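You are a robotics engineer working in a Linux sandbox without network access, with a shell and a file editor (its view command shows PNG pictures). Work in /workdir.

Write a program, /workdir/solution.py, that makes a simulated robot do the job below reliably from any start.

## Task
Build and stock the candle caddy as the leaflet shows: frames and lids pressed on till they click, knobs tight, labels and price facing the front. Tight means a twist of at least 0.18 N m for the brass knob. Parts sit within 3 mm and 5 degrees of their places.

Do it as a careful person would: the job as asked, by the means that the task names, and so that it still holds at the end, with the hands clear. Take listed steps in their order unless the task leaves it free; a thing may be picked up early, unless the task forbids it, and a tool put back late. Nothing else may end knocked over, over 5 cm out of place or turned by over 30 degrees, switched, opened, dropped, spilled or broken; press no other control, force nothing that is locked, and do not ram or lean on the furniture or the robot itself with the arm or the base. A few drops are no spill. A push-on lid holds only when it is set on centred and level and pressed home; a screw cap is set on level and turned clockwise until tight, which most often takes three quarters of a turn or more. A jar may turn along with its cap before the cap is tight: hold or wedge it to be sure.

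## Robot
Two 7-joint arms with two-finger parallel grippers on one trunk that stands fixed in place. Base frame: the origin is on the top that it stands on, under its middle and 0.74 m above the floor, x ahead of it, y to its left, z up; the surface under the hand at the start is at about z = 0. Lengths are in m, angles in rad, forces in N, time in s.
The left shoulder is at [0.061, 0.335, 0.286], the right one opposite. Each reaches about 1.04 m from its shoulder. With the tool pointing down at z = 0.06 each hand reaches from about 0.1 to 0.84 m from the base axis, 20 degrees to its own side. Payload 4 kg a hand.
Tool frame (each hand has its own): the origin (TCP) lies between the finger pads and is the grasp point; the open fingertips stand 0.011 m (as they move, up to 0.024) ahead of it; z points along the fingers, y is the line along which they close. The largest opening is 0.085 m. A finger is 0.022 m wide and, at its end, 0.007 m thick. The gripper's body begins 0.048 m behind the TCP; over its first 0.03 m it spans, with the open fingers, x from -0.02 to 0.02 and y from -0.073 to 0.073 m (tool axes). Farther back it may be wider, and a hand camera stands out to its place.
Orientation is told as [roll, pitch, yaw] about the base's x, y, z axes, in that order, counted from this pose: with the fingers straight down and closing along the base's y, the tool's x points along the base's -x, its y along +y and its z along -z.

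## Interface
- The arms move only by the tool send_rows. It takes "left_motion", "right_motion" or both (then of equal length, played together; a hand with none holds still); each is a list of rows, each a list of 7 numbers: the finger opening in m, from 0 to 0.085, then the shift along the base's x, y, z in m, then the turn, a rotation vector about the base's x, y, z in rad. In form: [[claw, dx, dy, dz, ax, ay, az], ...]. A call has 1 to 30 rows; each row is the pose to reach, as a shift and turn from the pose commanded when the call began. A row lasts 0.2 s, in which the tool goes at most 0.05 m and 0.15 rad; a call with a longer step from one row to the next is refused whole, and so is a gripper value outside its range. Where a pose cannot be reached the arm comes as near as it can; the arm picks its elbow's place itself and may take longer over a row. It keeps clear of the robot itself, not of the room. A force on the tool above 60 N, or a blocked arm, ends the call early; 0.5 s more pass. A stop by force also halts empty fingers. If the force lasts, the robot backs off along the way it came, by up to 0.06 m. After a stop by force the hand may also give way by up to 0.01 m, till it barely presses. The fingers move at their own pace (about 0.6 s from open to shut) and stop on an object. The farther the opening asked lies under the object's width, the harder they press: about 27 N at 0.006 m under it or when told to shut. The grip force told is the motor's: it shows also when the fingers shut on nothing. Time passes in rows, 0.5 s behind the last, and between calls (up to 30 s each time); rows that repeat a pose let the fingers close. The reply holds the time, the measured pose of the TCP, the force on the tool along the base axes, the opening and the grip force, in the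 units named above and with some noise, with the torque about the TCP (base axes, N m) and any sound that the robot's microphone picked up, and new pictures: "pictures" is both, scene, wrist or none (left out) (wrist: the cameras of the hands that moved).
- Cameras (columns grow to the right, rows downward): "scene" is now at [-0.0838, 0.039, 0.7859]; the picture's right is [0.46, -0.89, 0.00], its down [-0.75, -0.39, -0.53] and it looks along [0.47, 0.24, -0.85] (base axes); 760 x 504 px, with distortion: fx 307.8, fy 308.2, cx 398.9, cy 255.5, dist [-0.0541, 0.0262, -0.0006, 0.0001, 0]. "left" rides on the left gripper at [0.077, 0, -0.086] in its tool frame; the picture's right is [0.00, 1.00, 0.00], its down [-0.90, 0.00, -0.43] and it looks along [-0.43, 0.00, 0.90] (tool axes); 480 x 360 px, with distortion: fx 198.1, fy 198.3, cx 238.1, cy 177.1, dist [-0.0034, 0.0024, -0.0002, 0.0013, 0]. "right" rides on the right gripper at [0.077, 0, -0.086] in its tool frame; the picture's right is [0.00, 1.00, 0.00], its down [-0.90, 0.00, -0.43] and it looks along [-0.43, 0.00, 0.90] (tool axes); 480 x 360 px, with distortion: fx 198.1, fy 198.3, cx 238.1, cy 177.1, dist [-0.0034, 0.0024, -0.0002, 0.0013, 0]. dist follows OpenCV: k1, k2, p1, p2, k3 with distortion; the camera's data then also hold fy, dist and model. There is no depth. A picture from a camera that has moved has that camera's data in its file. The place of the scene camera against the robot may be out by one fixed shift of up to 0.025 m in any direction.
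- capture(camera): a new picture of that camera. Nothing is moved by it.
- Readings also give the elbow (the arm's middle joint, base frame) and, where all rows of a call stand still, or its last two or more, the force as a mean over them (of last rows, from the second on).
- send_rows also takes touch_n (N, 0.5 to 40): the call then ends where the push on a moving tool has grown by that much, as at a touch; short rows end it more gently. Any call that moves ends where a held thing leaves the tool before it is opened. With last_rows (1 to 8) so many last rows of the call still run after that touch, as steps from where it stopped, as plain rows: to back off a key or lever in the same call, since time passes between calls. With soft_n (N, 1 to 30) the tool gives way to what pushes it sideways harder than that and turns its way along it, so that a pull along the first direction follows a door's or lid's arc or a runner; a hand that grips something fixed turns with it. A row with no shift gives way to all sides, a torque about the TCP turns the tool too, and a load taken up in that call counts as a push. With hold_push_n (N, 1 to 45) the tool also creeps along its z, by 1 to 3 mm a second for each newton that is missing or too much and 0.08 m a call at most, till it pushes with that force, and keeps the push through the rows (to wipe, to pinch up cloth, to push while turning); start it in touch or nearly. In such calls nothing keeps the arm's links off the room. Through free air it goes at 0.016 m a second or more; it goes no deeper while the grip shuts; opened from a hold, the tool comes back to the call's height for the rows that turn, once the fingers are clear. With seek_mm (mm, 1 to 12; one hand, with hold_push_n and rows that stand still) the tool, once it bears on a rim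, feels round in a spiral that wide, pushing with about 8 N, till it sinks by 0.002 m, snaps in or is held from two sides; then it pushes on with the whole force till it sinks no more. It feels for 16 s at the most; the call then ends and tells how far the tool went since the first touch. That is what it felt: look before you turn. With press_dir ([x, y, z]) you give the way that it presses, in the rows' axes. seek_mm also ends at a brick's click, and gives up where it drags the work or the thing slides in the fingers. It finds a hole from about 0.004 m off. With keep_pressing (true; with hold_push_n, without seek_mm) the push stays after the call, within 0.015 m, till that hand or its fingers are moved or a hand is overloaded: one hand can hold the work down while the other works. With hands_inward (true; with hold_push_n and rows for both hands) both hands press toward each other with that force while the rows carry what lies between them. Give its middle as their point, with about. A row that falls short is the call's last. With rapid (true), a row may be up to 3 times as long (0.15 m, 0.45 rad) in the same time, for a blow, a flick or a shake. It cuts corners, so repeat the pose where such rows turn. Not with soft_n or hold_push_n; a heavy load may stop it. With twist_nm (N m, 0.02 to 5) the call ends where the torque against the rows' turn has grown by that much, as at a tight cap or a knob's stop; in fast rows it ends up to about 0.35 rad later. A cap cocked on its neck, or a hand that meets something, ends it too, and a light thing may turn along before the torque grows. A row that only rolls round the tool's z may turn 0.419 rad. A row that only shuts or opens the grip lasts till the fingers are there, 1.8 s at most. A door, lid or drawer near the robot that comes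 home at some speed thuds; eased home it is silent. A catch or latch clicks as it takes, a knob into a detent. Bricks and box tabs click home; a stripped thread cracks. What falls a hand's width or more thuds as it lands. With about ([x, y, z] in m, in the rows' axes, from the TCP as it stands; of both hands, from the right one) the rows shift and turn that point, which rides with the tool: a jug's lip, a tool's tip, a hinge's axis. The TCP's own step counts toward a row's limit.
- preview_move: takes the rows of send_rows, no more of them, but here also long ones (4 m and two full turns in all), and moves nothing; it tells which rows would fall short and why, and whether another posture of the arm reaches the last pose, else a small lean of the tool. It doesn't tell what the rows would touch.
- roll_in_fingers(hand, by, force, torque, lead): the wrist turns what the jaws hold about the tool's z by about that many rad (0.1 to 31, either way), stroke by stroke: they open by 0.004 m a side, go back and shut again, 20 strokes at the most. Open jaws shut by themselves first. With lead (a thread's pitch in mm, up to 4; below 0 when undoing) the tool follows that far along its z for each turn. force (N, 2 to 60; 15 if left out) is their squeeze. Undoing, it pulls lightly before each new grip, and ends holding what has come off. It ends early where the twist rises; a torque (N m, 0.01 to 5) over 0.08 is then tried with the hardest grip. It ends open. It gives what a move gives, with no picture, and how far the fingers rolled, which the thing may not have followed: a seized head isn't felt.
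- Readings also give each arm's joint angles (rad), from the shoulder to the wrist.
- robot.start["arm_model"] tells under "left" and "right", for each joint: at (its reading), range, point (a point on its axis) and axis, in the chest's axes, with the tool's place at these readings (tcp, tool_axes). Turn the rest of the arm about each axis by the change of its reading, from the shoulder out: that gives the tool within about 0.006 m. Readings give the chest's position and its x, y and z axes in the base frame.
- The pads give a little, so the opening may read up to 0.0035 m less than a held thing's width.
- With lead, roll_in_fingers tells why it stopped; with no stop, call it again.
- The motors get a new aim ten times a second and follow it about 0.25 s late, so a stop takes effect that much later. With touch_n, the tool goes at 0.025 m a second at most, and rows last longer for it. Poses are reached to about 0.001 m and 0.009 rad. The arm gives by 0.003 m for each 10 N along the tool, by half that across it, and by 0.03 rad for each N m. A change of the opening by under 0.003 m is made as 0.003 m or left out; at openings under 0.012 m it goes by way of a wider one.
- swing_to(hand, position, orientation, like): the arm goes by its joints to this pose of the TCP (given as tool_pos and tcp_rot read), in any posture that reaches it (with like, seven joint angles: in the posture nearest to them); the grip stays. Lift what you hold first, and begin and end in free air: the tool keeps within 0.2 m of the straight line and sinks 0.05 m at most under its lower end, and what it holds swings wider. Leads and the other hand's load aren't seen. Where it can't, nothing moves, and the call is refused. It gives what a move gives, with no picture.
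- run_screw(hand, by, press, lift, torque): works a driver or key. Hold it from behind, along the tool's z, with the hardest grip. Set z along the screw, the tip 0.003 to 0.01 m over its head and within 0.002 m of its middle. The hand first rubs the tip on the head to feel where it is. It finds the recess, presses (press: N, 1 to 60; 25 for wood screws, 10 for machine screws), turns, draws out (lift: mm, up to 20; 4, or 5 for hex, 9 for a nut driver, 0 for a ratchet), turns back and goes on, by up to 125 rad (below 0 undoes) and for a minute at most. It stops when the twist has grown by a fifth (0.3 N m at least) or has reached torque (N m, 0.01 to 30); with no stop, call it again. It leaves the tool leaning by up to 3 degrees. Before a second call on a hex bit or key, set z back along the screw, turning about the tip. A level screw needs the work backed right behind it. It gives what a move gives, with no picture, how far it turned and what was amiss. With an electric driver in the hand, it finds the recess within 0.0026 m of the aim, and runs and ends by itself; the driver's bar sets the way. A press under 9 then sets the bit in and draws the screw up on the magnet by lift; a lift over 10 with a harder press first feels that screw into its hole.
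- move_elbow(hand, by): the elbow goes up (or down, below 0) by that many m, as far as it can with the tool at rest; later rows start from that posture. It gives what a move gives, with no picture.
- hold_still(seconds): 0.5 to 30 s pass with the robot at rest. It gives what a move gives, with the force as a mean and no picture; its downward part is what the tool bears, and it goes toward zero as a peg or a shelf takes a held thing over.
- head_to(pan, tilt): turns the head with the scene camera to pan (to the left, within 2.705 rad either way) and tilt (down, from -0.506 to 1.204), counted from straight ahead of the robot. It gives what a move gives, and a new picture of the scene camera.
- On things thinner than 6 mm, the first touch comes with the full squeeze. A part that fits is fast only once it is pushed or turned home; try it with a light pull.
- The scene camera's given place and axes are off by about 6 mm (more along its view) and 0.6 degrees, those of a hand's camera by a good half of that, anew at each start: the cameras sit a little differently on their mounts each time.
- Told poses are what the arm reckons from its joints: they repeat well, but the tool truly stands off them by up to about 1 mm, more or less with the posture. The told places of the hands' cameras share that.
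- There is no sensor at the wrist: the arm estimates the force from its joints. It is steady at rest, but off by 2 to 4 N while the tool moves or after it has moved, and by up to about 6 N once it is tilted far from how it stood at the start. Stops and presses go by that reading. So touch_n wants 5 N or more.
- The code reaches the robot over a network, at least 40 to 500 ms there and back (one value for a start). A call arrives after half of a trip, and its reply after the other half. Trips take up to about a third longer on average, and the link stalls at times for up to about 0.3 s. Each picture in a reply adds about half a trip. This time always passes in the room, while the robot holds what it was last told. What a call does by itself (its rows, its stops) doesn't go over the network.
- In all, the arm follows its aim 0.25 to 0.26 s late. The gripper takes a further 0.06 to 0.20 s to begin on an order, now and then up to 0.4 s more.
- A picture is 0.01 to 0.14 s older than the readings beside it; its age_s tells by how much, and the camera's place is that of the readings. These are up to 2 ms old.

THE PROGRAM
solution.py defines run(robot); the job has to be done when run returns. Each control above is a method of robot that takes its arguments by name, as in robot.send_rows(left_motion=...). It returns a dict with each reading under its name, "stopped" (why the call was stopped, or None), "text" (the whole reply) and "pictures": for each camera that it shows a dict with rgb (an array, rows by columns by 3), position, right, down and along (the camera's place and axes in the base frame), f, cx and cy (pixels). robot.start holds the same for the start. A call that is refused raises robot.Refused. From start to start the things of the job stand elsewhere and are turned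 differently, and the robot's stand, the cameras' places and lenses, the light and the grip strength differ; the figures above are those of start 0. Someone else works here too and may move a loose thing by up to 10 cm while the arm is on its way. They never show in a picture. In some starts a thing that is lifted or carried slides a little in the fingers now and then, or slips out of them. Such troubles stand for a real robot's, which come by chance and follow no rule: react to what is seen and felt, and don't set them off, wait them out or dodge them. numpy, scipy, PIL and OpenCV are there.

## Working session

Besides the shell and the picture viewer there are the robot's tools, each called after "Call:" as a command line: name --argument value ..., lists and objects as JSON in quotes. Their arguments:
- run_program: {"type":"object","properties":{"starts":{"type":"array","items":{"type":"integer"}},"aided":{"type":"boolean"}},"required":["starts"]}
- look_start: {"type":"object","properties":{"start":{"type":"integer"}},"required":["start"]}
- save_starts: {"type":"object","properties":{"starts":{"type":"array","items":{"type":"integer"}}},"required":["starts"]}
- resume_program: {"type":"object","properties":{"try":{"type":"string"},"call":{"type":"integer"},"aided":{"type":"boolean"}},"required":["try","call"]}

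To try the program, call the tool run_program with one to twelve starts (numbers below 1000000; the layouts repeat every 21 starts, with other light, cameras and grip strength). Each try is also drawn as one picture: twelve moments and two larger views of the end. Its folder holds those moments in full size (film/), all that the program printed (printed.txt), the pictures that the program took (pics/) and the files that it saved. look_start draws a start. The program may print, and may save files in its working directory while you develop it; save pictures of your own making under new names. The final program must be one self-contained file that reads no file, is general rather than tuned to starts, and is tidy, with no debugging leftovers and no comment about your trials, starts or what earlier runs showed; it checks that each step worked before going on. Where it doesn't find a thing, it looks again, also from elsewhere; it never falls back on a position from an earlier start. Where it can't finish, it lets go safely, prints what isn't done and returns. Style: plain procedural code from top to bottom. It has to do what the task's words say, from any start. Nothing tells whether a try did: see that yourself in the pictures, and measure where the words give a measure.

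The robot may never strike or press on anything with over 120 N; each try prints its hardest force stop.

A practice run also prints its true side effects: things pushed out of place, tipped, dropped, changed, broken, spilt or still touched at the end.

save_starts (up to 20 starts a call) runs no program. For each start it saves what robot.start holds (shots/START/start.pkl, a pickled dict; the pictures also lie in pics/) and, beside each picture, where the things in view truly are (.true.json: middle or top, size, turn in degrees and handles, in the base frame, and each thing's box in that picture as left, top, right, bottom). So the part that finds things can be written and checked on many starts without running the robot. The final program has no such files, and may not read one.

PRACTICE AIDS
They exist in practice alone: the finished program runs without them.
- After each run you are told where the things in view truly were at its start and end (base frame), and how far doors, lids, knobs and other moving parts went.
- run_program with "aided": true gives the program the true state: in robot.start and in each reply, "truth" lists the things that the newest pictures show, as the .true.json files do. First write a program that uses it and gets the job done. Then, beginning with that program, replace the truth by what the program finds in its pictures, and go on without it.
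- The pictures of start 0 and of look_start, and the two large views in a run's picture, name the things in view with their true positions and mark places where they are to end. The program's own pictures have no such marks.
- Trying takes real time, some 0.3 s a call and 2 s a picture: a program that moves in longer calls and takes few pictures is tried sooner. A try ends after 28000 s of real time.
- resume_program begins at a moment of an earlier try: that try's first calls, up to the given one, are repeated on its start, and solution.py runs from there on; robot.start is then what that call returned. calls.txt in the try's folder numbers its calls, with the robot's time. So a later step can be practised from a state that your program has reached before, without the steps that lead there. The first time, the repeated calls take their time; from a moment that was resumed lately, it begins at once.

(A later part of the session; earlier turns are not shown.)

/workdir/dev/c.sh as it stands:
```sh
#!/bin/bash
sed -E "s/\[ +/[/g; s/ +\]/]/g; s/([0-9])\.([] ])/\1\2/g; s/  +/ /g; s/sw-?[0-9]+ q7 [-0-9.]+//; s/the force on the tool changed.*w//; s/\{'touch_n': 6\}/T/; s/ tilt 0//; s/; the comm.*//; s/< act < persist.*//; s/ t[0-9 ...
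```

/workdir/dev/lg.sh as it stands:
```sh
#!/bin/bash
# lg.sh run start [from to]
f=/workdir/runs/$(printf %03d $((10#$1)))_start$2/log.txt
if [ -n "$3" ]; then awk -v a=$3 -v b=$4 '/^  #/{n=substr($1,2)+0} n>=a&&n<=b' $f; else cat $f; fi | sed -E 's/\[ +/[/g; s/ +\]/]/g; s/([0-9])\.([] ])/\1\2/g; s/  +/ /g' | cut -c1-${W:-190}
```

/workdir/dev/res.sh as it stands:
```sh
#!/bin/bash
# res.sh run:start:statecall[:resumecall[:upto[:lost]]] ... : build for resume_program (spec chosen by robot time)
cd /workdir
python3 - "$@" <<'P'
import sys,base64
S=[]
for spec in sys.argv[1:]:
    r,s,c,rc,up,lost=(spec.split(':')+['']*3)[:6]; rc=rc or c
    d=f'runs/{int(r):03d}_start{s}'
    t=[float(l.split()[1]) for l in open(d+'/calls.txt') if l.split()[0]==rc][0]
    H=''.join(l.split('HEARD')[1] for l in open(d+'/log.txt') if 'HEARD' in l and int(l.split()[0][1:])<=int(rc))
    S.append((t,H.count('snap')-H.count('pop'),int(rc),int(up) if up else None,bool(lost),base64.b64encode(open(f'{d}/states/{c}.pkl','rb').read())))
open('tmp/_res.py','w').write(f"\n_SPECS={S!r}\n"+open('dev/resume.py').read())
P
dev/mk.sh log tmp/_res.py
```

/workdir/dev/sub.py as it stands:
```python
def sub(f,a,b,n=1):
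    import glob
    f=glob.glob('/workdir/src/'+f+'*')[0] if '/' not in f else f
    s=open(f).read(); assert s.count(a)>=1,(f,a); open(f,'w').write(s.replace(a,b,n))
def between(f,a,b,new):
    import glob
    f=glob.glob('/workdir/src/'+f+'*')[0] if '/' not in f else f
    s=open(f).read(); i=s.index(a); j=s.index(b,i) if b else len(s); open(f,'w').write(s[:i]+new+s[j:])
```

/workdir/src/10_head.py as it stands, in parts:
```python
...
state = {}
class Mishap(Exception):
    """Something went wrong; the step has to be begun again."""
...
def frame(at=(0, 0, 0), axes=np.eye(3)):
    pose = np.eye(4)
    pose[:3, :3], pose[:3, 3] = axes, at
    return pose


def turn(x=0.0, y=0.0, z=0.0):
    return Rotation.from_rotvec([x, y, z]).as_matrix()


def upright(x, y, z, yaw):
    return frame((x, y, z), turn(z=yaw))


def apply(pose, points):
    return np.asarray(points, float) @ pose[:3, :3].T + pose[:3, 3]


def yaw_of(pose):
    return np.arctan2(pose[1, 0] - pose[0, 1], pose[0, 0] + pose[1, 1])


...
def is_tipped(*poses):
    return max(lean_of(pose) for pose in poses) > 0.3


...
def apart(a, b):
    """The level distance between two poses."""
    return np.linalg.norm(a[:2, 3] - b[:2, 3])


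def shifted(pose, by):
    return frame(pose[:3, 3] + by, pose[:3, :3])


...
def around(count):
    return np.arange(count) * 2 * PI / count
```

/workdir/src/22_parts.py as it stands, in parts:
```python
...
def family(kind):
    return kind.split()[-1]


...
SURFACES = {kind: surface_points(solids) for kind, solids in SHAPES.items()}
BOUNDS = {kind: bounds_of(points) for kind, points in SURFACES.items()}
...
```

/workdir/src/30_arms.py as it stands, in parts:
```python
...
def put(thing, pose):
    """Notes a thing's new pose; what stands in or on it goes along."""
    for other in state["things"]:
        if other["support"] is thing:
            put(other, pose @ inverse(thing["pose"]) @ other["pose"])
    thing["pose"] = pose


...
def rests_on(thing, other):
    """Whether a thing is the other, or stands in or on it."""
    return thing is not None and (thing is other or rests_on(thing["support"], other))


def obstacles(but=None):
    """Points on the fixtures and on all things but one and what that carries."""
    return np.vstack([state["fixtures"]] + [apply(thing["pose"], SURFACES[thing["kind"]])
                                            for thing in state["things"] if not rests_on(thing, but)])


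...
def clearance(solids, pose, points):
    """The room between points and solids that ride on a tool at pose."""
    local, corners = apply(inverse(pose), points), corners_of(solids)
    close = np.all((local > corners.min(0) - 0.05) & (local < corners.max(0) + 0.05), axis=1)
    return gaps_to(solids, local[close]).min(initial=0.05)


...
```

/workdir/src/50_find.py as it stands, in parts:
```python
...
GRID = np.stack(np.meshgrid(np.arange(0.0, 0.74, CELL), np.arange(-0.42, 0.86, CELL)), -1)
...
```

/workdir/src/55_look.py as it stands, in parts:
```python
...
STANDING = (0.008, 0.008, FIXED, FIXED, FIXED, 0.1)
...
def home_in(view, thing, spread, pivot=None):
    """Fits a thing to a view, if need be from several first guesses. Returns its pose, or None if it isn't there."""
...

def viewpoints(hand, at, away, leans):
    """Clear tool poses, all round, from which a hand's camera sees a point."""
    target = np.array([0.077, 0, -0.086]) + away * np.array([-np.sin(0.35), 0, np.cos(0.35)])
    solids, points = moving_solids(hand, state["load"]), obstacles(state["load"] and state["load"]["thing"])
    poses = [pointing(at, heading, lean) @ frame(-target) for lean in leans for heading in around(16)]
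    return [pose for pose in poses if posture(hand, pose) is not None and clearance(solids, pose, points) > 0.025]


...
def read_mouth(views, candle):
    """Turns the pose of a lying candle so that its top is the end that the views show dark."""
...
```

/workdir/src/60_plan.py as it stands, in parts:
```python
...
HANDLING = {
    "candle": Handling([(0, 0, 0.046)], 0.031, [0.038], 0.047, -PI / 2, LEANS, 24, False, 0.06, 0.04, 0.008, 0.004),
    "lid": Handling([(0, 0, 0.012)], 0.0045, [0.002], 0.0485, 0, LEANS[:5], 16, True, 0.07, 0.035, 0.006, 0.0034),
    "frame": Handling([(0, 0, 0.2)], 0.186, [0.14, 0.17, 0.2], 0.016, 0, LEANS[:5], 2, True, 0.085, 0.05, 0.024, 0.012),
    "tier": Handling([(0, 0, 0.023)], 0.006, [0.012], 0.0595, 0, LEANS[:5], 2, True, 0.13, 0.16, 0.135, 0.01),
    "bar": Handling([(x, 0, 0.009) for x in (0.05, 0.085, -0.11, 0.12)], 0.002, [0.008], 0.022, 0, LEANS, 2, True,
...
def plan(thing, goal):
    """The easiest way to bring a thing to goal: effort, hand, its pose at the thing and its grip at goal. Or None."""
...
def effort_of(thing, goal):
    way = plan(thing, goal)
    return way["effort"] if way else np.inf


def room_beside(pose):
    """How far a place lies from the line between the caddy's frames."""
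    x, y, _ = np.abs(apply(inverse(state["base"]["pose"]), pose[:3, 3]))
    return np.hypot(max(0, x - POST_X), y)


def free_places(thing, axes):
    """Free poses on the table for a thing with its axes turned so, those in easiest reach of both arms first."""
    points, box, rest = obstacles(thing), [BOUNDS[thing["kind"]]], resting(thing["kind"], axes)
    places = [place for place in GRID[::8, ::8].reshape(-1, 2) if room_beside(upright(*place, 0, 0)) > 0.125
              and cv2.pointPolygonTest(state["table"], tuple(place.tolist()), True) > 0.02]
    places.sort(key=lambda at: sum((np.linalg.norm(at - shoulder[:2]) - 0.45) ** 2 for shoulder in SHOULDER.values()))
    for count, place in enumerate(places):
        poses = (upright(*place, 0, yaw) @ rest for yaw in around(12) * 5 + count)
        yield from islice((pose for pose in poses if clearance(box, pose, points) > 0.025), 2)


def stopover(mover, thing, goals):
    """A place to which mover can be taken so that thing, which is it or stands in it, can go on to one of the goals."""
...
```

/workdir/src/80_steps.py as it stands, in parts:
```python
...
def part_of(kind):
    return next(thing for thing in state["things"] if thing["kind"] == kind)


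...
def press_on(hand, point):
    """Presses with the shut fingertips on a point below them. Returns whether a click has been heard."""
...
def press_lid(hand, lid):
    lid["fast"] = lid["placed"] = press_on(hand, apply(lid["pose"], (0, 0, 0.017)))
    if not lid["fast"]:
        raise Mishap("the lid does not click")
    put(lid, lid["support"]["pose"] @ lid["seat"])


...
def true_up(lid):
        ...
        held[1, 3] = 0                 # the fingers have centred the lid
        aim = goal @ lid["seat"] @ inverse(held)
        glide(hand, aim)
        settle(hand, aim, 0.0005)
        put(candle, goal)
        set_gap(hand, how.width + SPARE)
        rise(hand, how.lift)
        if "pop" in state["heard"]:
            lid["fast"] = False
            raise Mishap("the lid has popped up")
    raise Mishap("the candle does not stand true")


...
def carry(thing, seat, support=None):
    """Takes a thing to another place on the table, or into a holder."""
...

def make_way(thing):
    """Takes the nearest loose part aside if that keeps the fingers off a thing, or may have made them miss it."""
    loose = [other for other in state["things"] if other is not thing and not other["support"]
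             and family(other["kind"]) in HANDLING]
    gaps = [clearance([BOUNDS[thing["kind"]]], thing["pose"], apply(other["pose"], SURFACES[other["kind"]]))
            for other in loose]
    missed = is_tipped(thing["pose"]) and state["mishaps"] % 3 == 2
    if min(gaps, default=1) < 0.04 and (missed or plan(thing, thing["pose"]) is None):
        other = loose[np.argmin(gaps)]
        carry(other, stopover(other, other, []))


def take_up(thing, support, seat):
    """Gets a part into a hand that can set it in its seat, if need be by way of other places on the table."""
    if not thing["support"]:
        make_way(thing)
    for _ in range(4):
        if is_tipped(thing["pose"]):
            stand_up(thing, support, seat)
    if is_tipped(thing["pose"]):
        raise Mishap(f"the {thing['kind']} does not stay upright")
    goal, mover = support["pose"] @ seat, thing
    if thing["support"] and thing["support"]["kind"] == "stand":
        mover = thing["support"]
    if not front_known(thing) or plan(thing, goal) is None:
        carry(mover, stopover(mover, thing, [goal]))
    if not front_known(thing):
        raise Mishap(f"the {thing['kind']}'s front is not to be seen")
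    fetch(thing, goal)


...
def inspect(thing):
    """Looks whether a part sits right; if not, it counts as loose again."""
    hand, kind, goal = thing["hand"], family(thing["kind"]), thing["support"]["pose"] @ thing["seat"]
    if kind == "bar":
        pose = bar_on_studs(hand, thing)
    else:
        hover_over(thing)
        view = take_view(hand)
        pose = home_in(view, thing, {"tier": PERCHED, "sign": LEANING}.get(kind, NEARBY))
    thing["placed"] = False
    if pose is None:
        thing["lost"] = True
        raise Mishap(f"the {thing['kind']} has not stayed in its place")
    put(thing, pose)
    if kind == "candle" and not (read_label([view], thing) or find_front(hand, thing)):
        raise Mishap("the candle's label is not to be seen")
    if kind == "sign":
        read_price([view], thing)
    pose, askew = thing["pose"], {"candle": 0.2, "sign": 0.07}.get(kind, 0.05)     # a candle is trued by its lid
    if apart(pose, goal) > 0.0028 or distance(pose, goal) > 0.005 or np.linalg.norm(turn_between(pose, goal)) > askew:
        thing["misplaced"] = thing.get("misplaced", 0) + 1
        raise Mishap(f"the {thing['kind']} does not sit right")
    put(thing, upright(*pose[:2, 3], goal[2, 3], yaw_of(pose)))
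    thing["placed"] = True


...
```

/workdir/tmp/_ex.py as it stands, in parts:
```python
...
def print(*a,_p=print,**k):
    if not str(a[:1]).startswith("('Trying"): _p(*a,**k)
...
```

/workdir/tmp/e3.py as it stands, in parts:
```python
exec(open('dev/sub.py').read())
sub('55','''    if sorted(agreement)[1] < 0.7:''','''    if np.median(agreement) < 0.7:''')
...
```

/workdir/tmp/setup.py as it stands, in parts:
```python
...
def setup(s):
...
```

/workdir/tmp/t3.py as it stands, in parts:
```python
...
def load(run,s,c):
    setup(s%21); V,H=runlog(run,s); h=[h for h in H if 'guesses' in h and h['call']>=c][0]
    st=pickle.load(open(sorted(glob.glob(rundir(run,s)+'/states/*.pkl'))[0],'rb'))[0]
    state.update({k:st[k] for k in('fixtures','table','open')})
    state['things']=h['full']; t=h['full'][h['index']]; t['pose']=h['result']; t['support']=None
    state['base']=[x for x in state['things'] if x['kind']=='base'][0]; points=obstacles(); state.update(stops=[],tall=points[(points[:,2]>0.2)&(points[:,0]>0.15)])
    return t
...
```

```bash
cd /workdir && cat src/45_pose.py; cat tmp/setup.py | head -30; dev/lg.sh 046 130 | grep -v "plan brown" | grep -v "^  #" | uniq -c -w 20 | cut -c1-130 | head -60
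```

```text
FIXED = 1e-5                           # the spread of what is known


def nudge(change):
    return frame(change[:3], turn(*change[3:]))


def solve(residuals, change, spread, scale, worth=60):
    """Robust least squares for a small change, whose parts are expected within their spread.

    Neighbouring edges err alike, so all residuals together count as worth independent ones."""
    for _ in range(4):
        misfit = residuals(change)
        slopes = np.column_stack([(residuals(change + step) - misfit) / 1e-5 for step in 1e-5 * np.eye(len(change))])
        weights = min(1, worth / len(misfit)) / (scale ** 2 + misfit ** 2) / (1 + (misfit / (3 * scale)) ** 2)
        change = change - np.linalg.solve((slopes.T * weights) @ slopes + np.diag(spread ** -2.0),
                                          (slopes.T * weights) @ misfit + change / spread ** 2)
    return change


def fast_in(thing, other):
    return thing["support"] is other and thing.get("fast", False)


def surroundings(view, thing):
    """What may hide a thing in a view, or lie behind it."""
    near = [other for other in state["things"] if other is not thing and not fast_in(other, thing) and (
        in_picture(view, project(view, apply(other["pose"], SURFACES[other["kind"]][::20])), -20).any())]
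    return [(hand_solids(view["gap"]), view["tool"])] + [(SHAPES[other["kind"]], other["pose"]) for other in near]


def solids_of(thing):
    """A thing's shape as far as it is known, with its label and with the parts that are fast in it."""
    solids, colour = SHAPES[thing["kind"]], thing["kind"].split()[0]
    if family(thing["kind"]) == "candle" and is_tipped(thing["pose"]):
        solids = solids[:2] + [disc(0, 0, (0, 0.0476), 0.0235, colour)]
    elif family(thing["kind"]) == "candle" and thing.get("front"):
        solids = solids + label(colour)
    elif thing["kind"] == "lid" and is_tipped(thing["pose"]):
        solids = solids[:2] + [dict(solids[2], paint=PAINT_INDEX["label"])]
    return solids + [dict(solid, pose=inverse(thing["pose"]) @ other["pose"] @ solid["pose"])
                     for other in state["things"] if fast_in(other, thing) for solid in SHAPES[other["kind"]]]


def fit(views, thing, spread, pivot, change):
    """Moves a thing's pose onto the edges in views, by about spread along and round the pivot's axes.

    Begins at a guessed change. Returns the pose, the share of the expected edges that are there, and their number."""
    rest, solids = inverse(pivot) @ thing["pose"], solids_of(thing)
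    spread, scenes = np.array(spread), [surroundings(view, thing) for view in views]
    if is_round(thing["kind"]) and abs(thing["pose"][2, 2]) > 0.95:
        spread[5] = FIXED
    for reach in (5, 3, 2):
        pose = pivot @ nudge(change) @ rest
        expected = [expected_edges(view, solids, pose, scene) for view, scene in zip(views, scenes)]
        edges = [(view, find_edges(view, some, reach)) for view, some in zip(views, expected) if some]
        found = np.concatenate([np.zeros(0, bool)] + [some["found"] for _, some in edges])
        if found.sum() < 8:
            return thing["pose"], 0.0, 0

        def misfits(c):
            return np.concatenate([misses(view, some, pivot @ nudge(c) @ rest, SWELL) for view, some in edges])[found]

        change = solve(misfits, change, spread, reach / 6)
    count = (np.abs(misfits(change)) < 0.8).sum()
    return pivot @ nudge(change) @ rest, count / len(found), count


def take_view(hand):
    """A picture from a hand's camera at rest, with the table's colour as white."""
    call("hold_still", seconds=0.5)
    picture = call("capture", camera=hand)["pictures"][hand]
    u, _, v = np.linalg.svd(np.column_stack([picture[axis] for axis in ("right", "down", "along")]))
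    told = frame(picture["position"], u @ v)
    view = {"rgb": np.array(picture["rgb"], np.float32), "told": told, "camera": told @ state["mount"][hand],
            "tool": tool(hand), "gap": float(reading(hand, "finger_gap")), "dist": np.array(picture["dist"], float),
            "lens": np.array([[picture["f"], 0, picture["cx"]], [0, picture["fy"], picture["cy"]], [0, 0, 1]], float)}
    return whiten(view)


def whiten(view):
    rows, columns = view["rgb"].shape[:2]
    pixels = np.stack(np.meshgrid(np.arange(0, columns, 6), np.arange(0, rows, 6)), -1).reshape(-1, 2)
    rays, eye = rays_of(view, pixels), view["camera"][:3, 3]
    x, y, _ = (eye - rays * eye[2] / np.minimum(rays[:, 2:], -1e-3)).T
    table = (x > 0.05) & (x < 0.6) & (y > -0.3) & (y < 0.78)
    colours = view["rgb"][pixels[:, 1], pixels[:, 0]][table | (table.mean() < 0.15)]
    brightness = colours.sum(1)
    return dict(view, rgb=view["rgb"] / np.median(colours[brightness >= np.percentile(brightness, 78)], axis=0))
exec(open('dev/eng.py').read())
import time,sys,pickle
class R: pass
def setup(s):
    r=R(); r.start=pickle.load(open(f'shots/{s}/start.pkl','rb')); begin(r)
    T=truth_things(s)
    for t in T: t['support']=None
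    for t in T:
        if t['kind']=='frame': t['support']=[x for x in T if x['kind']=='rack'][0]
        if t['kind']=='sign': t['support']=[x for x in T if x['kind']=='stand'][0]
    rng=np.random.default_rng(s); state['things']=T
    for k,n,lo,hi in(('lid',5,(0.36,-0.2),(0.56,0.0)),('brown candle',3,(0.25,0.5),(0.45,0.68)),('green candle',2,(0.25,0.5),(0.45,0.68))):
        while sum(t['kind']==k for t in T)<n:
            P=upright(*rng.uniform(lo,hi),0,0)
            if gaps_to([BOUNDS[k]],apply(inverse(P),obstacles())).min()>0.02: T.append(dict(kind=k,pose=P,support=None))
    fence_off(); state['base']=[t for t in T if t['kind']=='base'][0]
    state['parked']={'right'}
    return T
      1 == install brown candle call 92 t186 real 84 cpu 0
      1  - search
      1  #93 t189 l 10 p[470.5 449.1 309] F[1 0 0] gap39.3 sw-1 q7 0.69 J-0.2,0.1
      1  fit@95 brown candle NONE q0.00 n0 x21 moved [0 0 0] [0 0 0] at [408 476 0] ERR -52.0 97.0 2.0 yaw -178.0 tilt 90
      1  - examine brown candle 2 [600.7 320.9 23.4] [-84 90 0]
      1  #96 t194 l 7 p[602.3 338.5 241] F[0 -2 -0] gap39.3 sw-1 q7 0.37 J0.1,0.0
      1  #97 t196 l 3 p[635.9 338.6 139.5] F[0 -1 0] gap39.3 sw-0 q7 0.36 J0.1,0.0
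      1  #100 t200 l 7 p[623.5 358.8 140.1] F[-0 -0 -1] gap39.3 sw11 q7 -0.25 J-0.1,0.1
      1  #101 t202 l 7 p[609.7 378.6 140.7] F[0 1 0] gap39.3 sw29 q7 -0.80 J-0.1,0.2
      1  #102 t204 l 3 p[604.1 385.7 138.4] F[-0 0 1] gap39.3 sw41 q7 -1.01 J-0.1,0.3
      1  #105 t208 l 7 p[599.5 373.3 137.7] F[-0 1 -0] gap39.3 sw17 q7 -0.45 J-0.1,0.2
      1  #106 t210 l 7 p[595.3 360.5 138.6] F[0 2 -1] gap39.3 sw-1 q7 0.15 J-0.0,0.0
      1  #107 t212 l 7 p[589.2 348.5 137.7] F[1 0 -0] gap39.3 sw-20 q7 0.72 J0.0,-0.1
      1  #108 t215 l 12 p[579.6 328.1 137.7] F[0 -0 1] gap39.3 sw-68 q7 1.70 J-0.1,-0.4
      1  examined@110 (1, 0) q0.11 n31 -> None 20s
      1  - examine brown candle 1 [428.8 388 23.4] [-0 90 0]
      1  #111 t224 l 4 p[437.1 363 137.7] F[0 0 2] gap39.3 sw-48 q7 1.62 J-0.2,-0.4
      1  #114 t230 l 18 p[491.1 376 139.8] F[0 -0 -0] gap39.3 sw-3 q7 0.37 J-0.0,0.0
      1  #117 t237 l 20 p[445.2 420.5 138.6] F[-0 1 1] gap39.3 sw54 q7 -0.98 J-0.1,0.4
      1  examined@119 (1, 0) q0.46 n126 -> [457.1 347.5 23.4] [-86.9 90 0] 21s
      1  TRUE middle err [-1.2 -0.3 -0.6] tilt 90 yaw 178.0
      1  - make_way
      1  - stand_up
      1  - fetch
      1  #120 t268 l 7 p[460.7 392.1 94] F[1 1 0] gap63.2 sw38 q7 -0.46 J-0.4,0.2
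      1  #121 t271 l 5 {'touch_n': 6} p[459.7 393.4 46.1] F[0 1 1] gap63.2 sw38 q7 -0.40 J-0.4,0.2 STOP the force on the tool chan
      1  #122 t272 l 1 p[459.7 393.5 46.2] F[0 1 1] gap63.2 sw38 q7 -0.40 J-0.4,0.2
      1  #123 t273 l 3 p[459.1 393.7 93.6] F[0 2 1] gap63.2 sw38 q7 -0.47 J-0.4,0.2
      1 !!! MISHAP ('the fingers have missed the brown candle',) call 123 fetch < carry < stand_up < take_up < bring < install < a
      1  - search
      1  #124 t276 l 12 p[458.3 445.5 309.1] F[-0 1 1] gap63.2 sw24 q7 -1.19 J-0.0,0.3
      1  fit@126 brown candle q0.57 n33 x21 moved [0 -1.9 -1.2] [-8 0 -0] at [458.9 346.2 23.4] ERR -1.1 -32.8 25.4 yaw -90.7 tilt
      1  - examine brown candle 2 [458.9 346.2 23.4] [-87.3 90 0]
      1  #127 t281 l 8 p[460.1 411.6 138.7] F[1 1 1] gap63.2 sw34 q7 -0.80 J-0.2,0.3
      1  #130 t288 l 21 p[442.3 383 139.6] F[0 -0 -0] gap63.2 sw-32 q7 0.65 J-0.1,-0.2
      1  #131 t292 l 15 p[428.6 364.4 139.5] F[1 1 1] gap63.2 sw-63 q7 2.03 J-0.5,-0.6
      1  #134 t298 l 20 p[492.1 365 139.9] F[0 1 -0] gap63.2 sw-15 q7 0.30 J-0.0,-0.1
      1  examined@136 (1, 0) q0.55 n144 -> [458.1 347.3 23.4] [-87.9 90 0] 21s
      1  TRUE middle err [-0.8 -0.5 -0.6] tilt 90 yaw 178.0
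      1  - make_way
      1  - stand_up
      1  - fetch
      1  #137 t330 l 19 p[459 392.4 93.7] F[1 2 0] gap63.2 sw30 q7 -0.49 J-0.4,0.2
      1  #138 t333 l 5 {'touch_n': 7} p[459.6 392.4 41.2] F[-0 2 2] gap63.2 sw29 q7 -0.41 J-0.4,0.2 STOP the force on the tool cha
      1  #139 t334 l 1 p[459.6 392.4 41.2] F[0 1 2] gap63.2 sw29 q7 -0.41 J-0.4,0.2
      1  #140 t336 l 3 p[458.8 392.8 93.7] F[1 3 -1] gap63.2 sw30 q7 -0.49 J-0.4,0.2
      1 !!! MISHAP ('the fingers have missed the brown candle',) call 140 fetch < carry < stand_up < take_up < bring < install < a
      1  - search
      1  #141 t339 l 12 p[459.8 446.1 308.9] F[1 0 0] gap63.2 sw19 q7 -1.20 J-0.1,0.3
      1  fit@143 brown candle q0.56 n33 x21 moved [0 -0.8 -0.9] [12 0 0] at [458.8 346.4 23.4] ERR -1.2 -32.6 25.4 yaw -90.9 tilt 
      1  - examine brown candle 4 [458.8 346.4 23.4] [-87.1 90 0]
      1  #144 t344 l 8 p[459.9 412.1 138.5] F[1 3 0] gap63.2 sw29 q7 -0.82 J-0.2,0.2
      1  #147 t350 l 21 p[442 383.3 138.7] F[1 1 -0] gap63.2 sw-37 q7 0.62 J-0.1,-0.2
      1  #148 t354 l 15 p[428.5 364.5 139.2] F[0 -1 2] gap63.2 sw-66 q7 2.00 J-0.5,-0.6
      1  #151 t361 l 20 p[492.1 364.6 139] F[-0 0 -1] gap63.2 sw-20 q7 0.29 J-0.1,-0.1
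      1  examined@153 (1, 0) q0.52 n136 | (0, 0) q0.14 n24 -> [458.3 347.3 23.4] [-87.9 90 0] 25s
      1  TRUE middle err [-0.5 -0.5 -0.6] tilt 90 yaw 178.0
      1  - make_way
      1  - stopover
      1 !!! MISHAP ('no hand can bring the tier to its place',) call 153 stopover < make_way < take_up < bring < install < act < p
```

```bash
cd /workdir && cat > tmp/t1.py <<'E'
exec(open('tmp/setup.py').read())
setup(4)
st,used=pickle.load(open('runs/045_start130/states/80.pkl','rb')); state.update(st)
state.setdefault('stops',[]); state['tall']=np.zeros((0,3)); state['mishaps']=2
c=min((t for t in state['things'] if t['kind']=='brown candle'),key=lambda t:apart(t['pose'],frame((.404,.475,0))))
c['pose']=frame((0.4583,0.3473,0.0234),Rotation.from_euler('xyz',[-87.9,90,0],degrees=True).as_matrix())
t=part_of('tier'); print(t['pose'].round(3))
P=list(islice(free_places(t,t['pose'][:3,:3]),81)); print(len(P))
for p in P[:12]: print(p[:2,3].round(3),round(np.degrees(yaw_of(p))),effort_of(t,p))
print(effort_of(t,t['pose']))
E
python3 tmp/t1.py 2>&1 | tail -20
```

```text
[[ 0.025  1.     0.     0.532]
 [-1.     0.025  0.     0.304]
 [ 0.     0.     1.     0.   ]
 [ 0.     0.     0.     1.   ]]
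0
0.2985308759909176
```

```bash
cd /workdir && grep -n -A4 "^def shifted\|^def around\|^def apart" src/10_head.py && python3 - <<'E'
exec(open('dev/sub.py').read())
between('80','def make_way','def take_up','''def make_way(thing):
    """Takes the nearest loose part aside if that keeps the fingers off a thing, or may have made them miss it."""
    loose = [other for other in neighbours(thing) if family(other["kind"]) in HANDLING]
    missed = is_tipped(thing["pose"]) and state["mishaps"] % 3 == 2
    if loose and room_between(thing, loose[0]) < 0.04 and (missed or plan(thing, thing["pose"]) is None):
        box, points = [BOUNDS[loose[0]["kind"]]], obstacles(loose[0])
        steps = [shifted(loose[0]["pose"], turn(z=direction) @ (0.025, 0, 0)) for direction in around(12)]
        steps = [place for place in steps if inside_table(place[:2, 3]) > 0 and clearance(box, place, points) > 0.025]
        carry(loose[0], max(steps, key=lambda place: clearance(box, place, points)) if steps else
              stopover(loose[0], loose[0], []))


''')
sub('60','''def free_places(thing, axes):''','''def inside_table(at):
    """How far a point lies inside the part of the table on which things have been seen."""
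    return cv2.pointPolygonTest(state["table"], tuple(at.tolist()), True)


def free_places(thing, axes):''')
sub('60','''    places = [place for place in GRID[::8, ::8].reshape(-1, 2) if room_beside(upright(*place, 0, 0)) > 0.125
              and cv2.pointPolygonTest(state["table"], tuple(place.tolist()), True) > 0.02]
''','''    places = [place for place in GRID[::8, ::8].reshape(-1, 2)
              if room_beside(upright(*place, 0, 0)) > 0.125 and inside_table(place) > 0.02]
''')
sub('55','''def viewpoints(hand''','''def room_between(thing, other):
    return clearance([BOUNDS[thing["kind"]]], thing["pose"], apply(other["pose"], SURFACES[other["kind"]]))


def neighbours(thing):
    """What else stands on the table close to a thing, the nearest first."""
    others = [other for other in state["things"] if not other["support"] and not rests_on(thing, other)
              and (apart(other["pose"], thing["pose"]) < 0.11 or room_between(thing, other) < 0.04)]
    return sorted(others, key=lambda other: room_between(thing, other))


def sight_neighbours(view, thing):
    """Corrects the poses of a thing's neighbours, as far as a view shows them."""
    for other in neighbours(thing):
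        pose = home_in(view, other, STANDING)
        put(other, other["pose"] if pose is None else pose)


def viewpoints(hand''')
sub('70','''        for other in state["things"]:
            if not other["support"] and not rests_on(thing, other) and apart(other["pose"], thing["pose"]) < 0.11:
                pose = home_in(view, other, STANDING)
                put(other, other["pose"] if pose is None else pose)
''','''        sight_neighbours(view, thing)
''')
sub('55','''    put(thing, pose)
    if blurred:
        read_mouth(views, thing)
''','''    put(thing, pose)
    for view in views:
        sight_neighbours(view, thing)
    if blurred:
        read_mouth(views, thing)
''')
E
dev/res.sh 045:130:80:92:9:1 045:135:365:365:13; grep -n "neighbours" src/*.py | wc -l
```

```text
76:def apart(a, b):
77-    """The level distance between two poses."""
78-    return np.linalg.norm(a[:2, 3] - b[:2, 3])
79-
80-
81:def shifted(pose, by):
82-    return frame(pose[:3, 3] + by, pose[:3, :3])
83-
84-
85-def above(pose, height):
--
89:def around(count):
90-    return np.arange(count) * 2 * PI / count
Trying again: the left hand fell short
smoke ok
7
```

Call:
resume_program --try "045_start130" --call 92 --aided true

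```text
start 130: the program ran to its end; ended at 1034 s after 396 calls; force stops 0; side effects: none; picture: runs/047_start130/film.png
truly, at the start (base frame, m): caddy base middle [0.357, 0.212, 0.018], turned 113.0 degrees; upper tier middle [0.525, 0.303, 0.014], turned 92.0 degrees; wooden handle bar middle [0.199, 0.242, 0.008], turned 86.0 degrees; small brown candle middle [0.404, 0.475, 0.031], turned 31.0 degrees; small green candle middle [0.379, 0.578, 0.031], turned -70.0 degrees; small brown candle middle [0.385, 0.681, 0.031], turned 93.0 degrees; small green candle middle [0.227, 0.533, 0.031], turned 74.0 degrees; small brown candle middle [0.262, 0.636, 0.031], turned 150.0 degrees; chalk price sign middle [0.478, 0.681, 0.023], turned 74.0 degrees; end frame middle [0.241, -0.113, 0.131], turned 87.0 degrees; brass knob middle [0.531, 0.51, 0.012], turned 87.0 degrees; end frame middle [0.246, -0.023, 0.131], turned 87.0 degrees; brass knob middle [0.48, 0.522, 0.012], turned 82.0 degrees; small candle lid middle [0.526, 0.064, 0.009], turned 91.0 degrees; small candle lid middle [0.48, -0.008, 0.009], turned 105.0 degrees; small candle lid middle [0.481, -0.197, 0.009], turned 104.0 degrees
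truly, at the end (base frame, m): caddy base middle [0.357, 0.212, 0.018], turned 113.0 degrees; upper tier middle [0.351, 0.209, 0.142], turned 113.0 degrees; wooden handle bar middle [0.199, 0.242, 0.008], turned 86.0 degrees; small brown candle middle [0.382, 0.131, 0.043], turned 113.0 degrees; small green candle middle [0.349, 0.21, 0.043], turned 111.0 degrees; small brown candle middle [0.385, 0.681, 0.031], turned 93.0 degrees; small green candle middle [0.227, 0.533, 0.031], turned 74.0 degrees; small brown candle middle [0.317, 0.288, 0.043], turned 114.0 degrees; chalk price sign middle [0.478, 0.681, 0.023], turned 74.0 degrees; end frame middle [0.294, 0.343, 0.137], turned 113.0 degrees; brass knob middle [0.531, 0.51, 0.012], turned 87.0 degrees; end frame middle [0.406, 0.075, 0.137], turned 113.0 degrees; brass knob middle [0.48, 0.522, 0.012], turned 82.0 degrees; small candle lid middle [0.349, 0.21, 0.077], turned 91.0 degrees; small candle lid middle [0.317, 0.288, 0.077], turned 129.0 degrees; small candle lid middle [0.481, -0.197, 0.009], turned 104.0 degrees
solution.py:2000: UserWarning: Gimbal lock detected. Setting third angle to zero since it is not possible to uniquely determine all angles.
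  inner=_G[name]; _G[name]=lambda *a,**k: f(inner,*a,**k)
Trying again: the brown candle has slipped out
Trying again: send_rows was refused: 0.0853 is not a number from 0 to 0.085
Trying again: send_rows was refused: 0.0853 is not a number from 0 to 0.085
Trying again: send_rows was refused: 0.0853 is not a number from 0 to 0.085
Trying again: send_rows was refused: 0.0853 is not a number from 0 to 0.085
Trying again: send_rows was refused: 0.0853 is not a number from 0 to 0.085
Trying again: send_rows was refused: 0.0853 is not a number from 0 to 0.085
Trying again: send_rows was refused: 0.0853 is not a number from 0 to 0.085
Trying again: send_rows was refused: 0.0853 is not a number from 0 to 0.085
Trying again: send_rows was refused: 0.0853 is not a number from 0 to 0.085
Trying again: send_rows was refused: 0.0853 is not a number from 0 to 0.085
Trying again: send_rows was refused: 0.0853 is not a number from 0 to 0.085
Trying again: send_rows was refused: 0.0853 is not a number from 0 to 0.085
Stopped: send_rows was refused: 0.0853 is not a number from 0 to 0.085.
```

```bash
cd /workdir && dev/lg.sh 047 130 | grep -v " plan " | grep -E "MISHAP|==|make_way|stand_up|stopover|carry|tier " | dev/c.sh | uniq | head -40
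```

```text
== install brown candle call 92 real 2 cpu 0
 fit@98 tier q0.94 n454 x1 moved [0.2 -4.4 -0] [0 0 0] at [527.6 303.7 -0] ERR -0.4 -0.3 -0.0 yaw 0.5
 fit@101 tier q0.99 n241 x1 moved [0.4 0.1 0] [-0 -0 -1] at [527.7 303.3 0] ERR -0.3 -0.7 0.0 yaw 0.4
 fit@105 tier q0.96 n315 x1 moved [-0.4 0.5 -0] [-0 0 1] at [528.2 303.7 -0] ERR 0.2 -0.3 -0.0 yaw 0.5
 - make_way
 fit@108 tier q1.00 n201 x1 moved [-0.6 -0.8 0] [-0 -0 -1] at [527.4 304.3 -0] ERR -0.6 0.3 -0.0 yaw 0.4
 fit@112 tier q0.97 n477 x1 moved [0.1 -0.4 0] [0 -0 -0] at [527 304.1 0] ERR -1.0 0.1 0.0 yaw 0.4
 fit@116 tier HELD q0.96 n442 x1 moved [0.1 -0.2 -0] [5 -3 2] at [552.8 303.3 160.7] ERR -1.2 0.3 -0.3 yaw 0.4
 - stand_up
== install green candle call 195 real 201 cpu 41
 - make_way
== install brown candle call 225 real 251 cpu 45
 - make_way
!!! MISHAP ('the brown candle has slipped out',) call 240 follow < glide < rise < fetch < take_up < bring < install 
 - make_way
 - stand_up
 - stopover
 - stand_up
== install lid call 332 real 583 cpu 232
 - make_way
== install lid call 356 real 614 cpu 235
 - make_way
== install lid call 381 real 644 cpu 237
 - make_way
== install frame call 407 real 674 cpu 238
== install frame call 427 real 701 cpu 239
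== install tier call 446 real 725 cpu 239
 - make_way
 fit@452 tier q0.99 n199 x1 moved [0 1.3 0] [-0 0 -2] at [554.5 303.7 0] ERR -0.5 -0.3 0.0 yaw 0.4
 fit@456 tier q0.92 n450 x5 moved [0.2 0.3 0] [-0 0 -3] at [554.2 303.9 0] ERR -0.8 -0.1 0.0 yaw 0.2
 fit@460 tier HELD q0.94 n419 x1 moved [-0.2 -0 -0] [4 -2 -1] at [349.9 208.8 287.7] ERR -1.1 -0.2 0.7 yaw -0.2
 fit@466 tier q1.00 n31 x1 moved [0.1 -0.5 -0.1] [-6 1 -1] at [350.6 209 127.6] ERR -0.4 0.0 -0.4 yaw -0.3
!!! MISHAP ('send_rows was refused: 0.0853 is not a number from 0 to 0.085',) call 476 call < play < follow < travel < press_frames 
!!! MISHAP ('send_rows was refused: 0.0853 is not a number from 0 to 0.085',) call 477 call < play < follow < travel < press_frames 
!!! MISHAP ('send_rows was refused: 0.0853 is not a number from 0 to 0.085',) call 478 call < play < follow < travel < press_frames 
!!! MISHAP ('send_rows was refused: 0.0853 is not a number from 0 to 0.085',) call 479 call < play < follow < travel < press_frames 
!!! MISHAP ('send_rows was refused: 0.0853 is not a number from 0 to 0.085',) call 480 call < play < follow < travel < press_frames 
!!! MISHAP ('send_rows was refused: 0.0853 is not a number from 0 to 0.085',) call 481 call < play < follow < travel < press_frames 
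!!! MISHAP ('send_rows was refused: 0.0853 is not a number from 0 to 0.085',) call 482 call < play < follow < travel < press_frames 
!!! MISHAP ('send_rows was refused: 0.0853 is not a number from 0 to 0.085',) call 483 call < play < follow < travel < press_frames 
```

Call:
resume_program --try "045_start135" --call 365 --aided true

```text
start 135: the program ran to its end; ended at 857 s after 84 calls; force stops 0; side effects: none; picture: runs/048_start135/film.png
truly, at the start (base frame, m): caddy base middle [0.356, 0.222, 0.018], turned -100.0 degrees; upper tier middle [0.51, 0.236, 0.014], turned 90.0 degrees; wooden handle bar middle [0.171, 0.199, 0.008], turned 86.0 degrees; small brown candle middle [0.375, 0.44, 0.031], turned 125.0 degrees; small green candle middle [0.392, 0.529, 0.031], turned 52.0 degrees; small brown candle middle [0.405, 0.649, 0.031], turned 67.0 degrees; small green candle middle [0.253, 0.444, 0.031], turned 77.0 degrees; small brown candle middle [0.244, 0.541, 0.031], turned 115.0 degrees; chalk price sign middle [0.501, 0.583, 0.023], turned 120.0 degrees; end frame middle [0.246, -0.194, 0.131], turned 114.0 degrees; brass knob middle [0.535, 0.429, 0.012], turned 96.0 degrees; end frame middle [0.209, -0.111, 0.131], turned 114.0 degrees; brass knob middle [0.486, 0.439, 0.012], turned 67.0 degrees; small candle lid middle [0.51, -0.007, 0.009], turned 98.0 degrees; small candle lid middle [0.525, -0.11, 0.009], turned 102.0 degrees; small candle lid middle [0.427, -0.224, 0.009], turned 83.0 degrees
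truly, at the end (base frame, m): caddy base middle [0.356, 0.222, 0.018], turned -100.0 degrees; upper tier middle [0.363, 0.221, 0.142], turned 80.0 degrees; wooden handle bar middle [0.171, 0.199, 0.008], turned 86.0 degrees; small brown candle middle [0.379, 0.304, 0.043], turned -101.0 degrees; small green candle middle [0.363, 0.22, 0.043], turned -99.0 degrees; small brown candle middle [0.353, 0.171, 0.162], turned -99.0 degrees; small green candle middle [0.372, 0.269, 0.162], turned -101.0 degrees; small brown candle middle [0.349, 0.137, 0.043], turned -100.0 degrees; chalk price sign middle [0.501, 0.583, 0.023], turned 120.0 degrees; end frame middle [0.338, 0.078, 0.137], turned 80.0 degrees; brass knob middle [0.535, 0.429, 0.012], turned 96.0 degrees; end frame middle [0.388, 0.363, 0.137], turned -100.0 degrees; brass knob middle [0.486, 0.439, 0.012], turned 67.0 degrees; small candle lid middle [0.363, 0.22, 0.077], turned 111.0 degrees; small candle lid middle [0.372, 0.269, 0.196], turned 134.0 degrees; small candle lid middle [0.353, 0.171, 0.196], turned 94.0 degrees
The caddy is built and stocked. None 7
```

```bash
cd /workdir && python3 - <<'E'
exec(open('dev/sub.py').read())
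sub('80','''            lid["fast"] = False
            raise Mishap("the lid has popped up")
''','''            press_on(hand, apply(lid["pose"], (0, 0, 0.017)))
''')
E
dev/lg.sh 048 135 | grep -v " plan " | dev/c.sh | sed -n '/press_lid/,/== install/p' | head -40; grep -c "pop" runs/04[345]_*/log.txt | grep -v ":0"
```

```text
 - press_lid
 - press_on
 #386 l 1 p[372.4 270.4 283.9] F[2 2 -2] gap0.0  J0.3,0.2
 #387 l 4 T p[372.8 272.6 232.5] F[1 1 -1] gap0.0  J0.3,0.2
 #388 l 10 {'hold_push_n': 24} p[374.1 272.4 228.1] F[-4 2 22] gap0.0  J0.3,0.2 HEARD snap
 #389 l 3 p[372.5 272.3 268.2] F[1 1 -1] gap0.0  J0.3,0.1
 - true_up
 - find_front
 #390 l 21 p[365.1 275.1 275.1] F[0 1 -1] gap0.0  J0.4,0.3
 #391 l 21 p[357.3 277.6 275.4] F[1 0 0] gap0.0  J0.4,0.3
 fit@393 green candle q0.98 n86 x1 moved [0.2 0.5 0] [-0 0 -0] at [372.8 270.4 130.7] ERR -0.2 0.4 -0.3 yaw -1.1
 front@393 True turned 1.9 off camera -14 ERR -0.2 0.4 -0.3 yaw 0.8
 fit@393 tier q0.94 n184 x1 moved [0.6 -0 0] [-0 -0 2] at [363 220.8 127.7] ERR -0.0 -0.2 -0.3 yaw 0.2
 fit@393 green candle q0.91 n81 x5 moved [-0.6 0.1 0] [-0 0 -0] at [372.8 270.4 130.7] ERR -0.2 0.4 -0.3 yaw 0.9
 #394 l 21 p[364.6 274.2 283.4] F[1 0 -1] gap64.3  J0.4,0.3
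 #395 l 21 p[372.9 270.3 283.9] F[0 0 -1] gap64.3  J0.3,0.1
 #396 l 5 T p[372.6 270.1 213.2] F[-0 2 0] gap64.3  J0.3,0.2
 #397 l 1 p[372.7 270.2 213.5] F[-0 2 0] gap48.0  J0.3,0.2
 #398 l 1 p[371.8 270.6 213.4] F[0 1 2] gap48.0  J0.3,0.2
 #399 l 1 p[370.3 270.8 213.5] F[0 2 0] gap48.0  J0.3,0.2
 #400 l 1 p[370.7 269.5 213.5] F[-0 1 1] gap48.0  J0.3,0.2
 #401 l 1 p[370.7 269.6 213.5] F[-0 1 1] gap48.0  J0.3,0.2
 #402 l 1 p[371.5 270.1 213.3] F[-0 1 0] gap64.8  J0.3,0.2
 #403 l 4 p[371.6 270 283.6] F[-0 -0 -0] gap64.8  J0.3,0.2
 - find_front
 #404 l 21 p[363.2 273.8 283.1] F[2 0 -0] gap64.8  J0.4,0.3
 #405 l 21 p[355.3 277.2 274.5] F[0 0 -0] gap64.8  J0.4,0.3
 fit@407 green candle q0.92 n93 x21 moved [0.1 -0.1 0] [0 0 -0] at [371.1 270.2 130.7] ERR -0.9 1.2 -0.3 yaw 1.2
 front@407 True turned -0.5 off camera -12 ERR -0.9 1.2 -0.3 yaw 0.7
 fit@407 tier q0.94 n190 x1 moved [-0.4 0 0] [-0 -0 -0] at [363.1 221.2 127.7] ERR 0.1 0.2 -0.3 yaw 0.1
 fit@407 green candle q0.99 n99 x1 moved [0.4 -0.1 0] [0 0 -0] at [371.1 270.2 130.7] ERR -0.9 1.2 -0.3 yaw 0.6
== install lid call 407 real 451 cpu 3
 - press_lid
 - press_on
 #428 l 1 p[353.4 171.6 283.4] F[1 2 -1] gap0.0  J0.6,0.1
 #429 l 4 T p[354.4 169.5 233] F[2 1 0] gap0.0  J0.6,0.1
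 #430 l 10 {'hold_push_n': 24} p[355.1 168.3 228] F[-2 3 24] gap0.0  J0.6,0.1 HEARD snap
 #431 l 3 p[353.3 169.6 266.9] F[0 1 -0] gap0.0  J0.6,0.1
 - true_up
 - find_front
runs/043_start101/log.txt:2
runs/043_start103/log.txt:2
runs/043_start105/log.txt:1
runs/043_start106/log.txt:1
runs/043_start107/log.txt:2
runs/043_start108/log.txt:1
runs/043_start110/log.txt:1
runs/043_start111/log.txt:1
runs/044_start116/log.txt:1
runs/044_start117/log.txt:1
runs/044_start120/log.txt:2
runs/044_start121/log.txt:1
runs/044_start122/log.txt:1
runs/044_start124/log.txt:1
runs/045_start126/log.txt:1
runs/045_start127/log.txt:1
runs/045_start131/log.txt:1
runs/045_start132/log.txt:1
runs/045_start133/log.txt:1
runs/045_start134/log.txt:1
runs/045_start135/log.txt:2
runs/045_start136/log.txt:1
```

```bash
cd /workdir && grep -H "pop" runs/04[345]_*/log.txt | sed -E "s/runs\/0//; s/\/log.txt://; s/'force': 20, 'lead': 1.0, //; s/sw.*J[-0-9.,]+//; s/p\[[^]]*\]//; s/ +/ /g" | cut -c1-150
```

```text
43_start101 #568 t1199 l roll_in_fingers {'by': 3, 'force': 20, 'lead': np.float64(1.0), 'torque': 0.25} F[ 1. -2. 1.] gap25.6 STOP it has come off it
43_start101 #582 t1308 l roll_in_fingers {'by': 16, 'force': 20, 'lead': np.float64(1.0), 'torque': 0.25} F[1. 1. 2.] gap25.6 STOP it has come off its
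43_start103 #595 t1196 l 14 {'touch_n': 6} F[-1. -0. -0.] gap25.6 STOP the force on the tool changed by as much as w HEARD pop
43_start103 #603 t1264 l roll_in_fingers {'by': 16, 'force': 20, 'lead': np.float64(1.0), 'torque': 0.25} F[ 1. -2. 0.] gap25.9 STOP it has come off i
43_start105 #559 t1066 l 14 {'touch_n': 6} F[-0. 0. 0.] gap25.2 STOP the force on the tool changed by as much as w HEARD pop
43_start106 #531 t926 l 14 {'touch_n': 6} F[0. 0. 1.] gap25.6 STOP the force on the tool changed by as much as w HEARD pop
43_start107 #501 t972 l roll_in_fingers {'by': 3, 'force': 20, 'lead': np.float64(1.0), 'torque': 0.25} F[ 1. -0. -1.] gap25.7 STOP it has come off it
43_start107 #556 t1249 l 14 {'touch_n': 6} F[1. 0. 0.] gap25.7 STOP the force on the tool changed by as much as w HEARD pop
43_start108 #505 t924 l roll_in_fingers {'by': 16, 'force': 20, 'lead': np.float64(1.0), 'torque': 0.25} F[ 1. -1. 0.] gap25.5 STOP it has come off it
43_start110 #588 t1099 l 14 {'touch_n': 6} F[ 0. -1. -0.] gap25.7 STOP the force on the tool changed by as much as w HEARD pop
43_start111 #570 t1110 l 14 {'touch_n': 6} F[ 0. -2. -1.] gap25.1 STOP the force on the tool changed by as much as w HEARD pop
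44_start116 #544 t1168 l roll_in_fingers {'by': 16, 'force': 20, 'lead': np.float64(1.0), 'torque': 0.25} F[-0. 0. -1.] gap25.2 STOP it has come off i
44_start117 #630 t1340 l roll_in_fingers {'by': 2, 'force': 20, 'lead': np.float64(1.0), 'torque': 0.32} F[-0. -1. 0.] gap25.6 STOP it has come off it
44_start120 #325 t534 l 20 {'touch_n': 6} F[ 0. -2. -1.] gap59.3 STOP the force on the tool changed by as much as w HEARD pop
44_start120 #498 t820 l 14 {'touch_n': 6} F[-1. -1. 1.] gap25.2 STOP the force on the tool changed by as much as w HEARD pop
44_start121 #511 t811 l 14 {'touch_n': 6} F[ 1. -1. 1.] gap25.5 STOP the force on the tool changed by as much as w HEARD pop
44_start122 #521 t972 l 14 {'touch_n': 6} F[-1. -0. 2.] gap25.5 STOP the force on the tool changed by as much as w HEARD pop
44_start124 #531 t876 l roll_in_fingers {'by': 3, 'force': 20, 'lead': np.float64(1.0), 'torque': 0.25} F[ 1. -1. 2.] gap25.6 STOP it has come off its
45_start126 #472 t798 l roll_in_fingers {'by': 16, 'force': 20, 'lead': np.float64(1.0), 'torque': 0.25} F[ 2. 2. -0.] gap25.7 STOP it has come off it
45_start127 #504 t1019 l roll_in_fingers {'by': 16, 'force': 20, 'lead': np.float64(1.0), 'torque': 0.25} F[ 1. -2. -1.] gap25.5 STOP it has come off 
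45_start131 #464 t815 l roll_in_fingers {'by': 3, 'force': 20, 'lead': np.float64(1.0), 'torque': 0.25} F[-1. 2. -1.] gap25.2 STOP it has come off its
45_start132 #618 t1115 l roll_in_fingers {'by': 16, 'force': 20, 'lead': np.float64(1.0), 'torque': 0.25} F[0. 0. 3.] gap25.6 STOP it has come off its
45_start133 #476 t897 l roll_in_fingers {'by': 16, 'force': 20, 'lead': np.float64(1.0), 'torque': 0.25} F[1. 0. 0.] gap25.2 STOP it has come off its 
45_start134 #651 t1498 l roll_in_fingers {'by': 16, 'force': 20, 'lead': np.float64(1.0), 'torque': 0.25} F[ 1. -0. 1.] gap25.2 STOP it has come off i
45_start135 #402 t751 l 1 F[ 2. 1. -1.] gap64.8 HEARD pop
45_start135 #661 t1509 l roll_in_fingers {'by': 16, 'force': 20, 'lead': np.float64(1.0), 'torque': 0.25} F[ 1. 1. -1.] gap25.2 STOP it has come off i
45_start136 #529 t1026 l roll_in_fingers {'by': 3, 'force': 20, 'lead': np.float64(1.0), 'torque': 0.25} F[ 0. -0. 2.] gap25.5 STOP it has come off it
```

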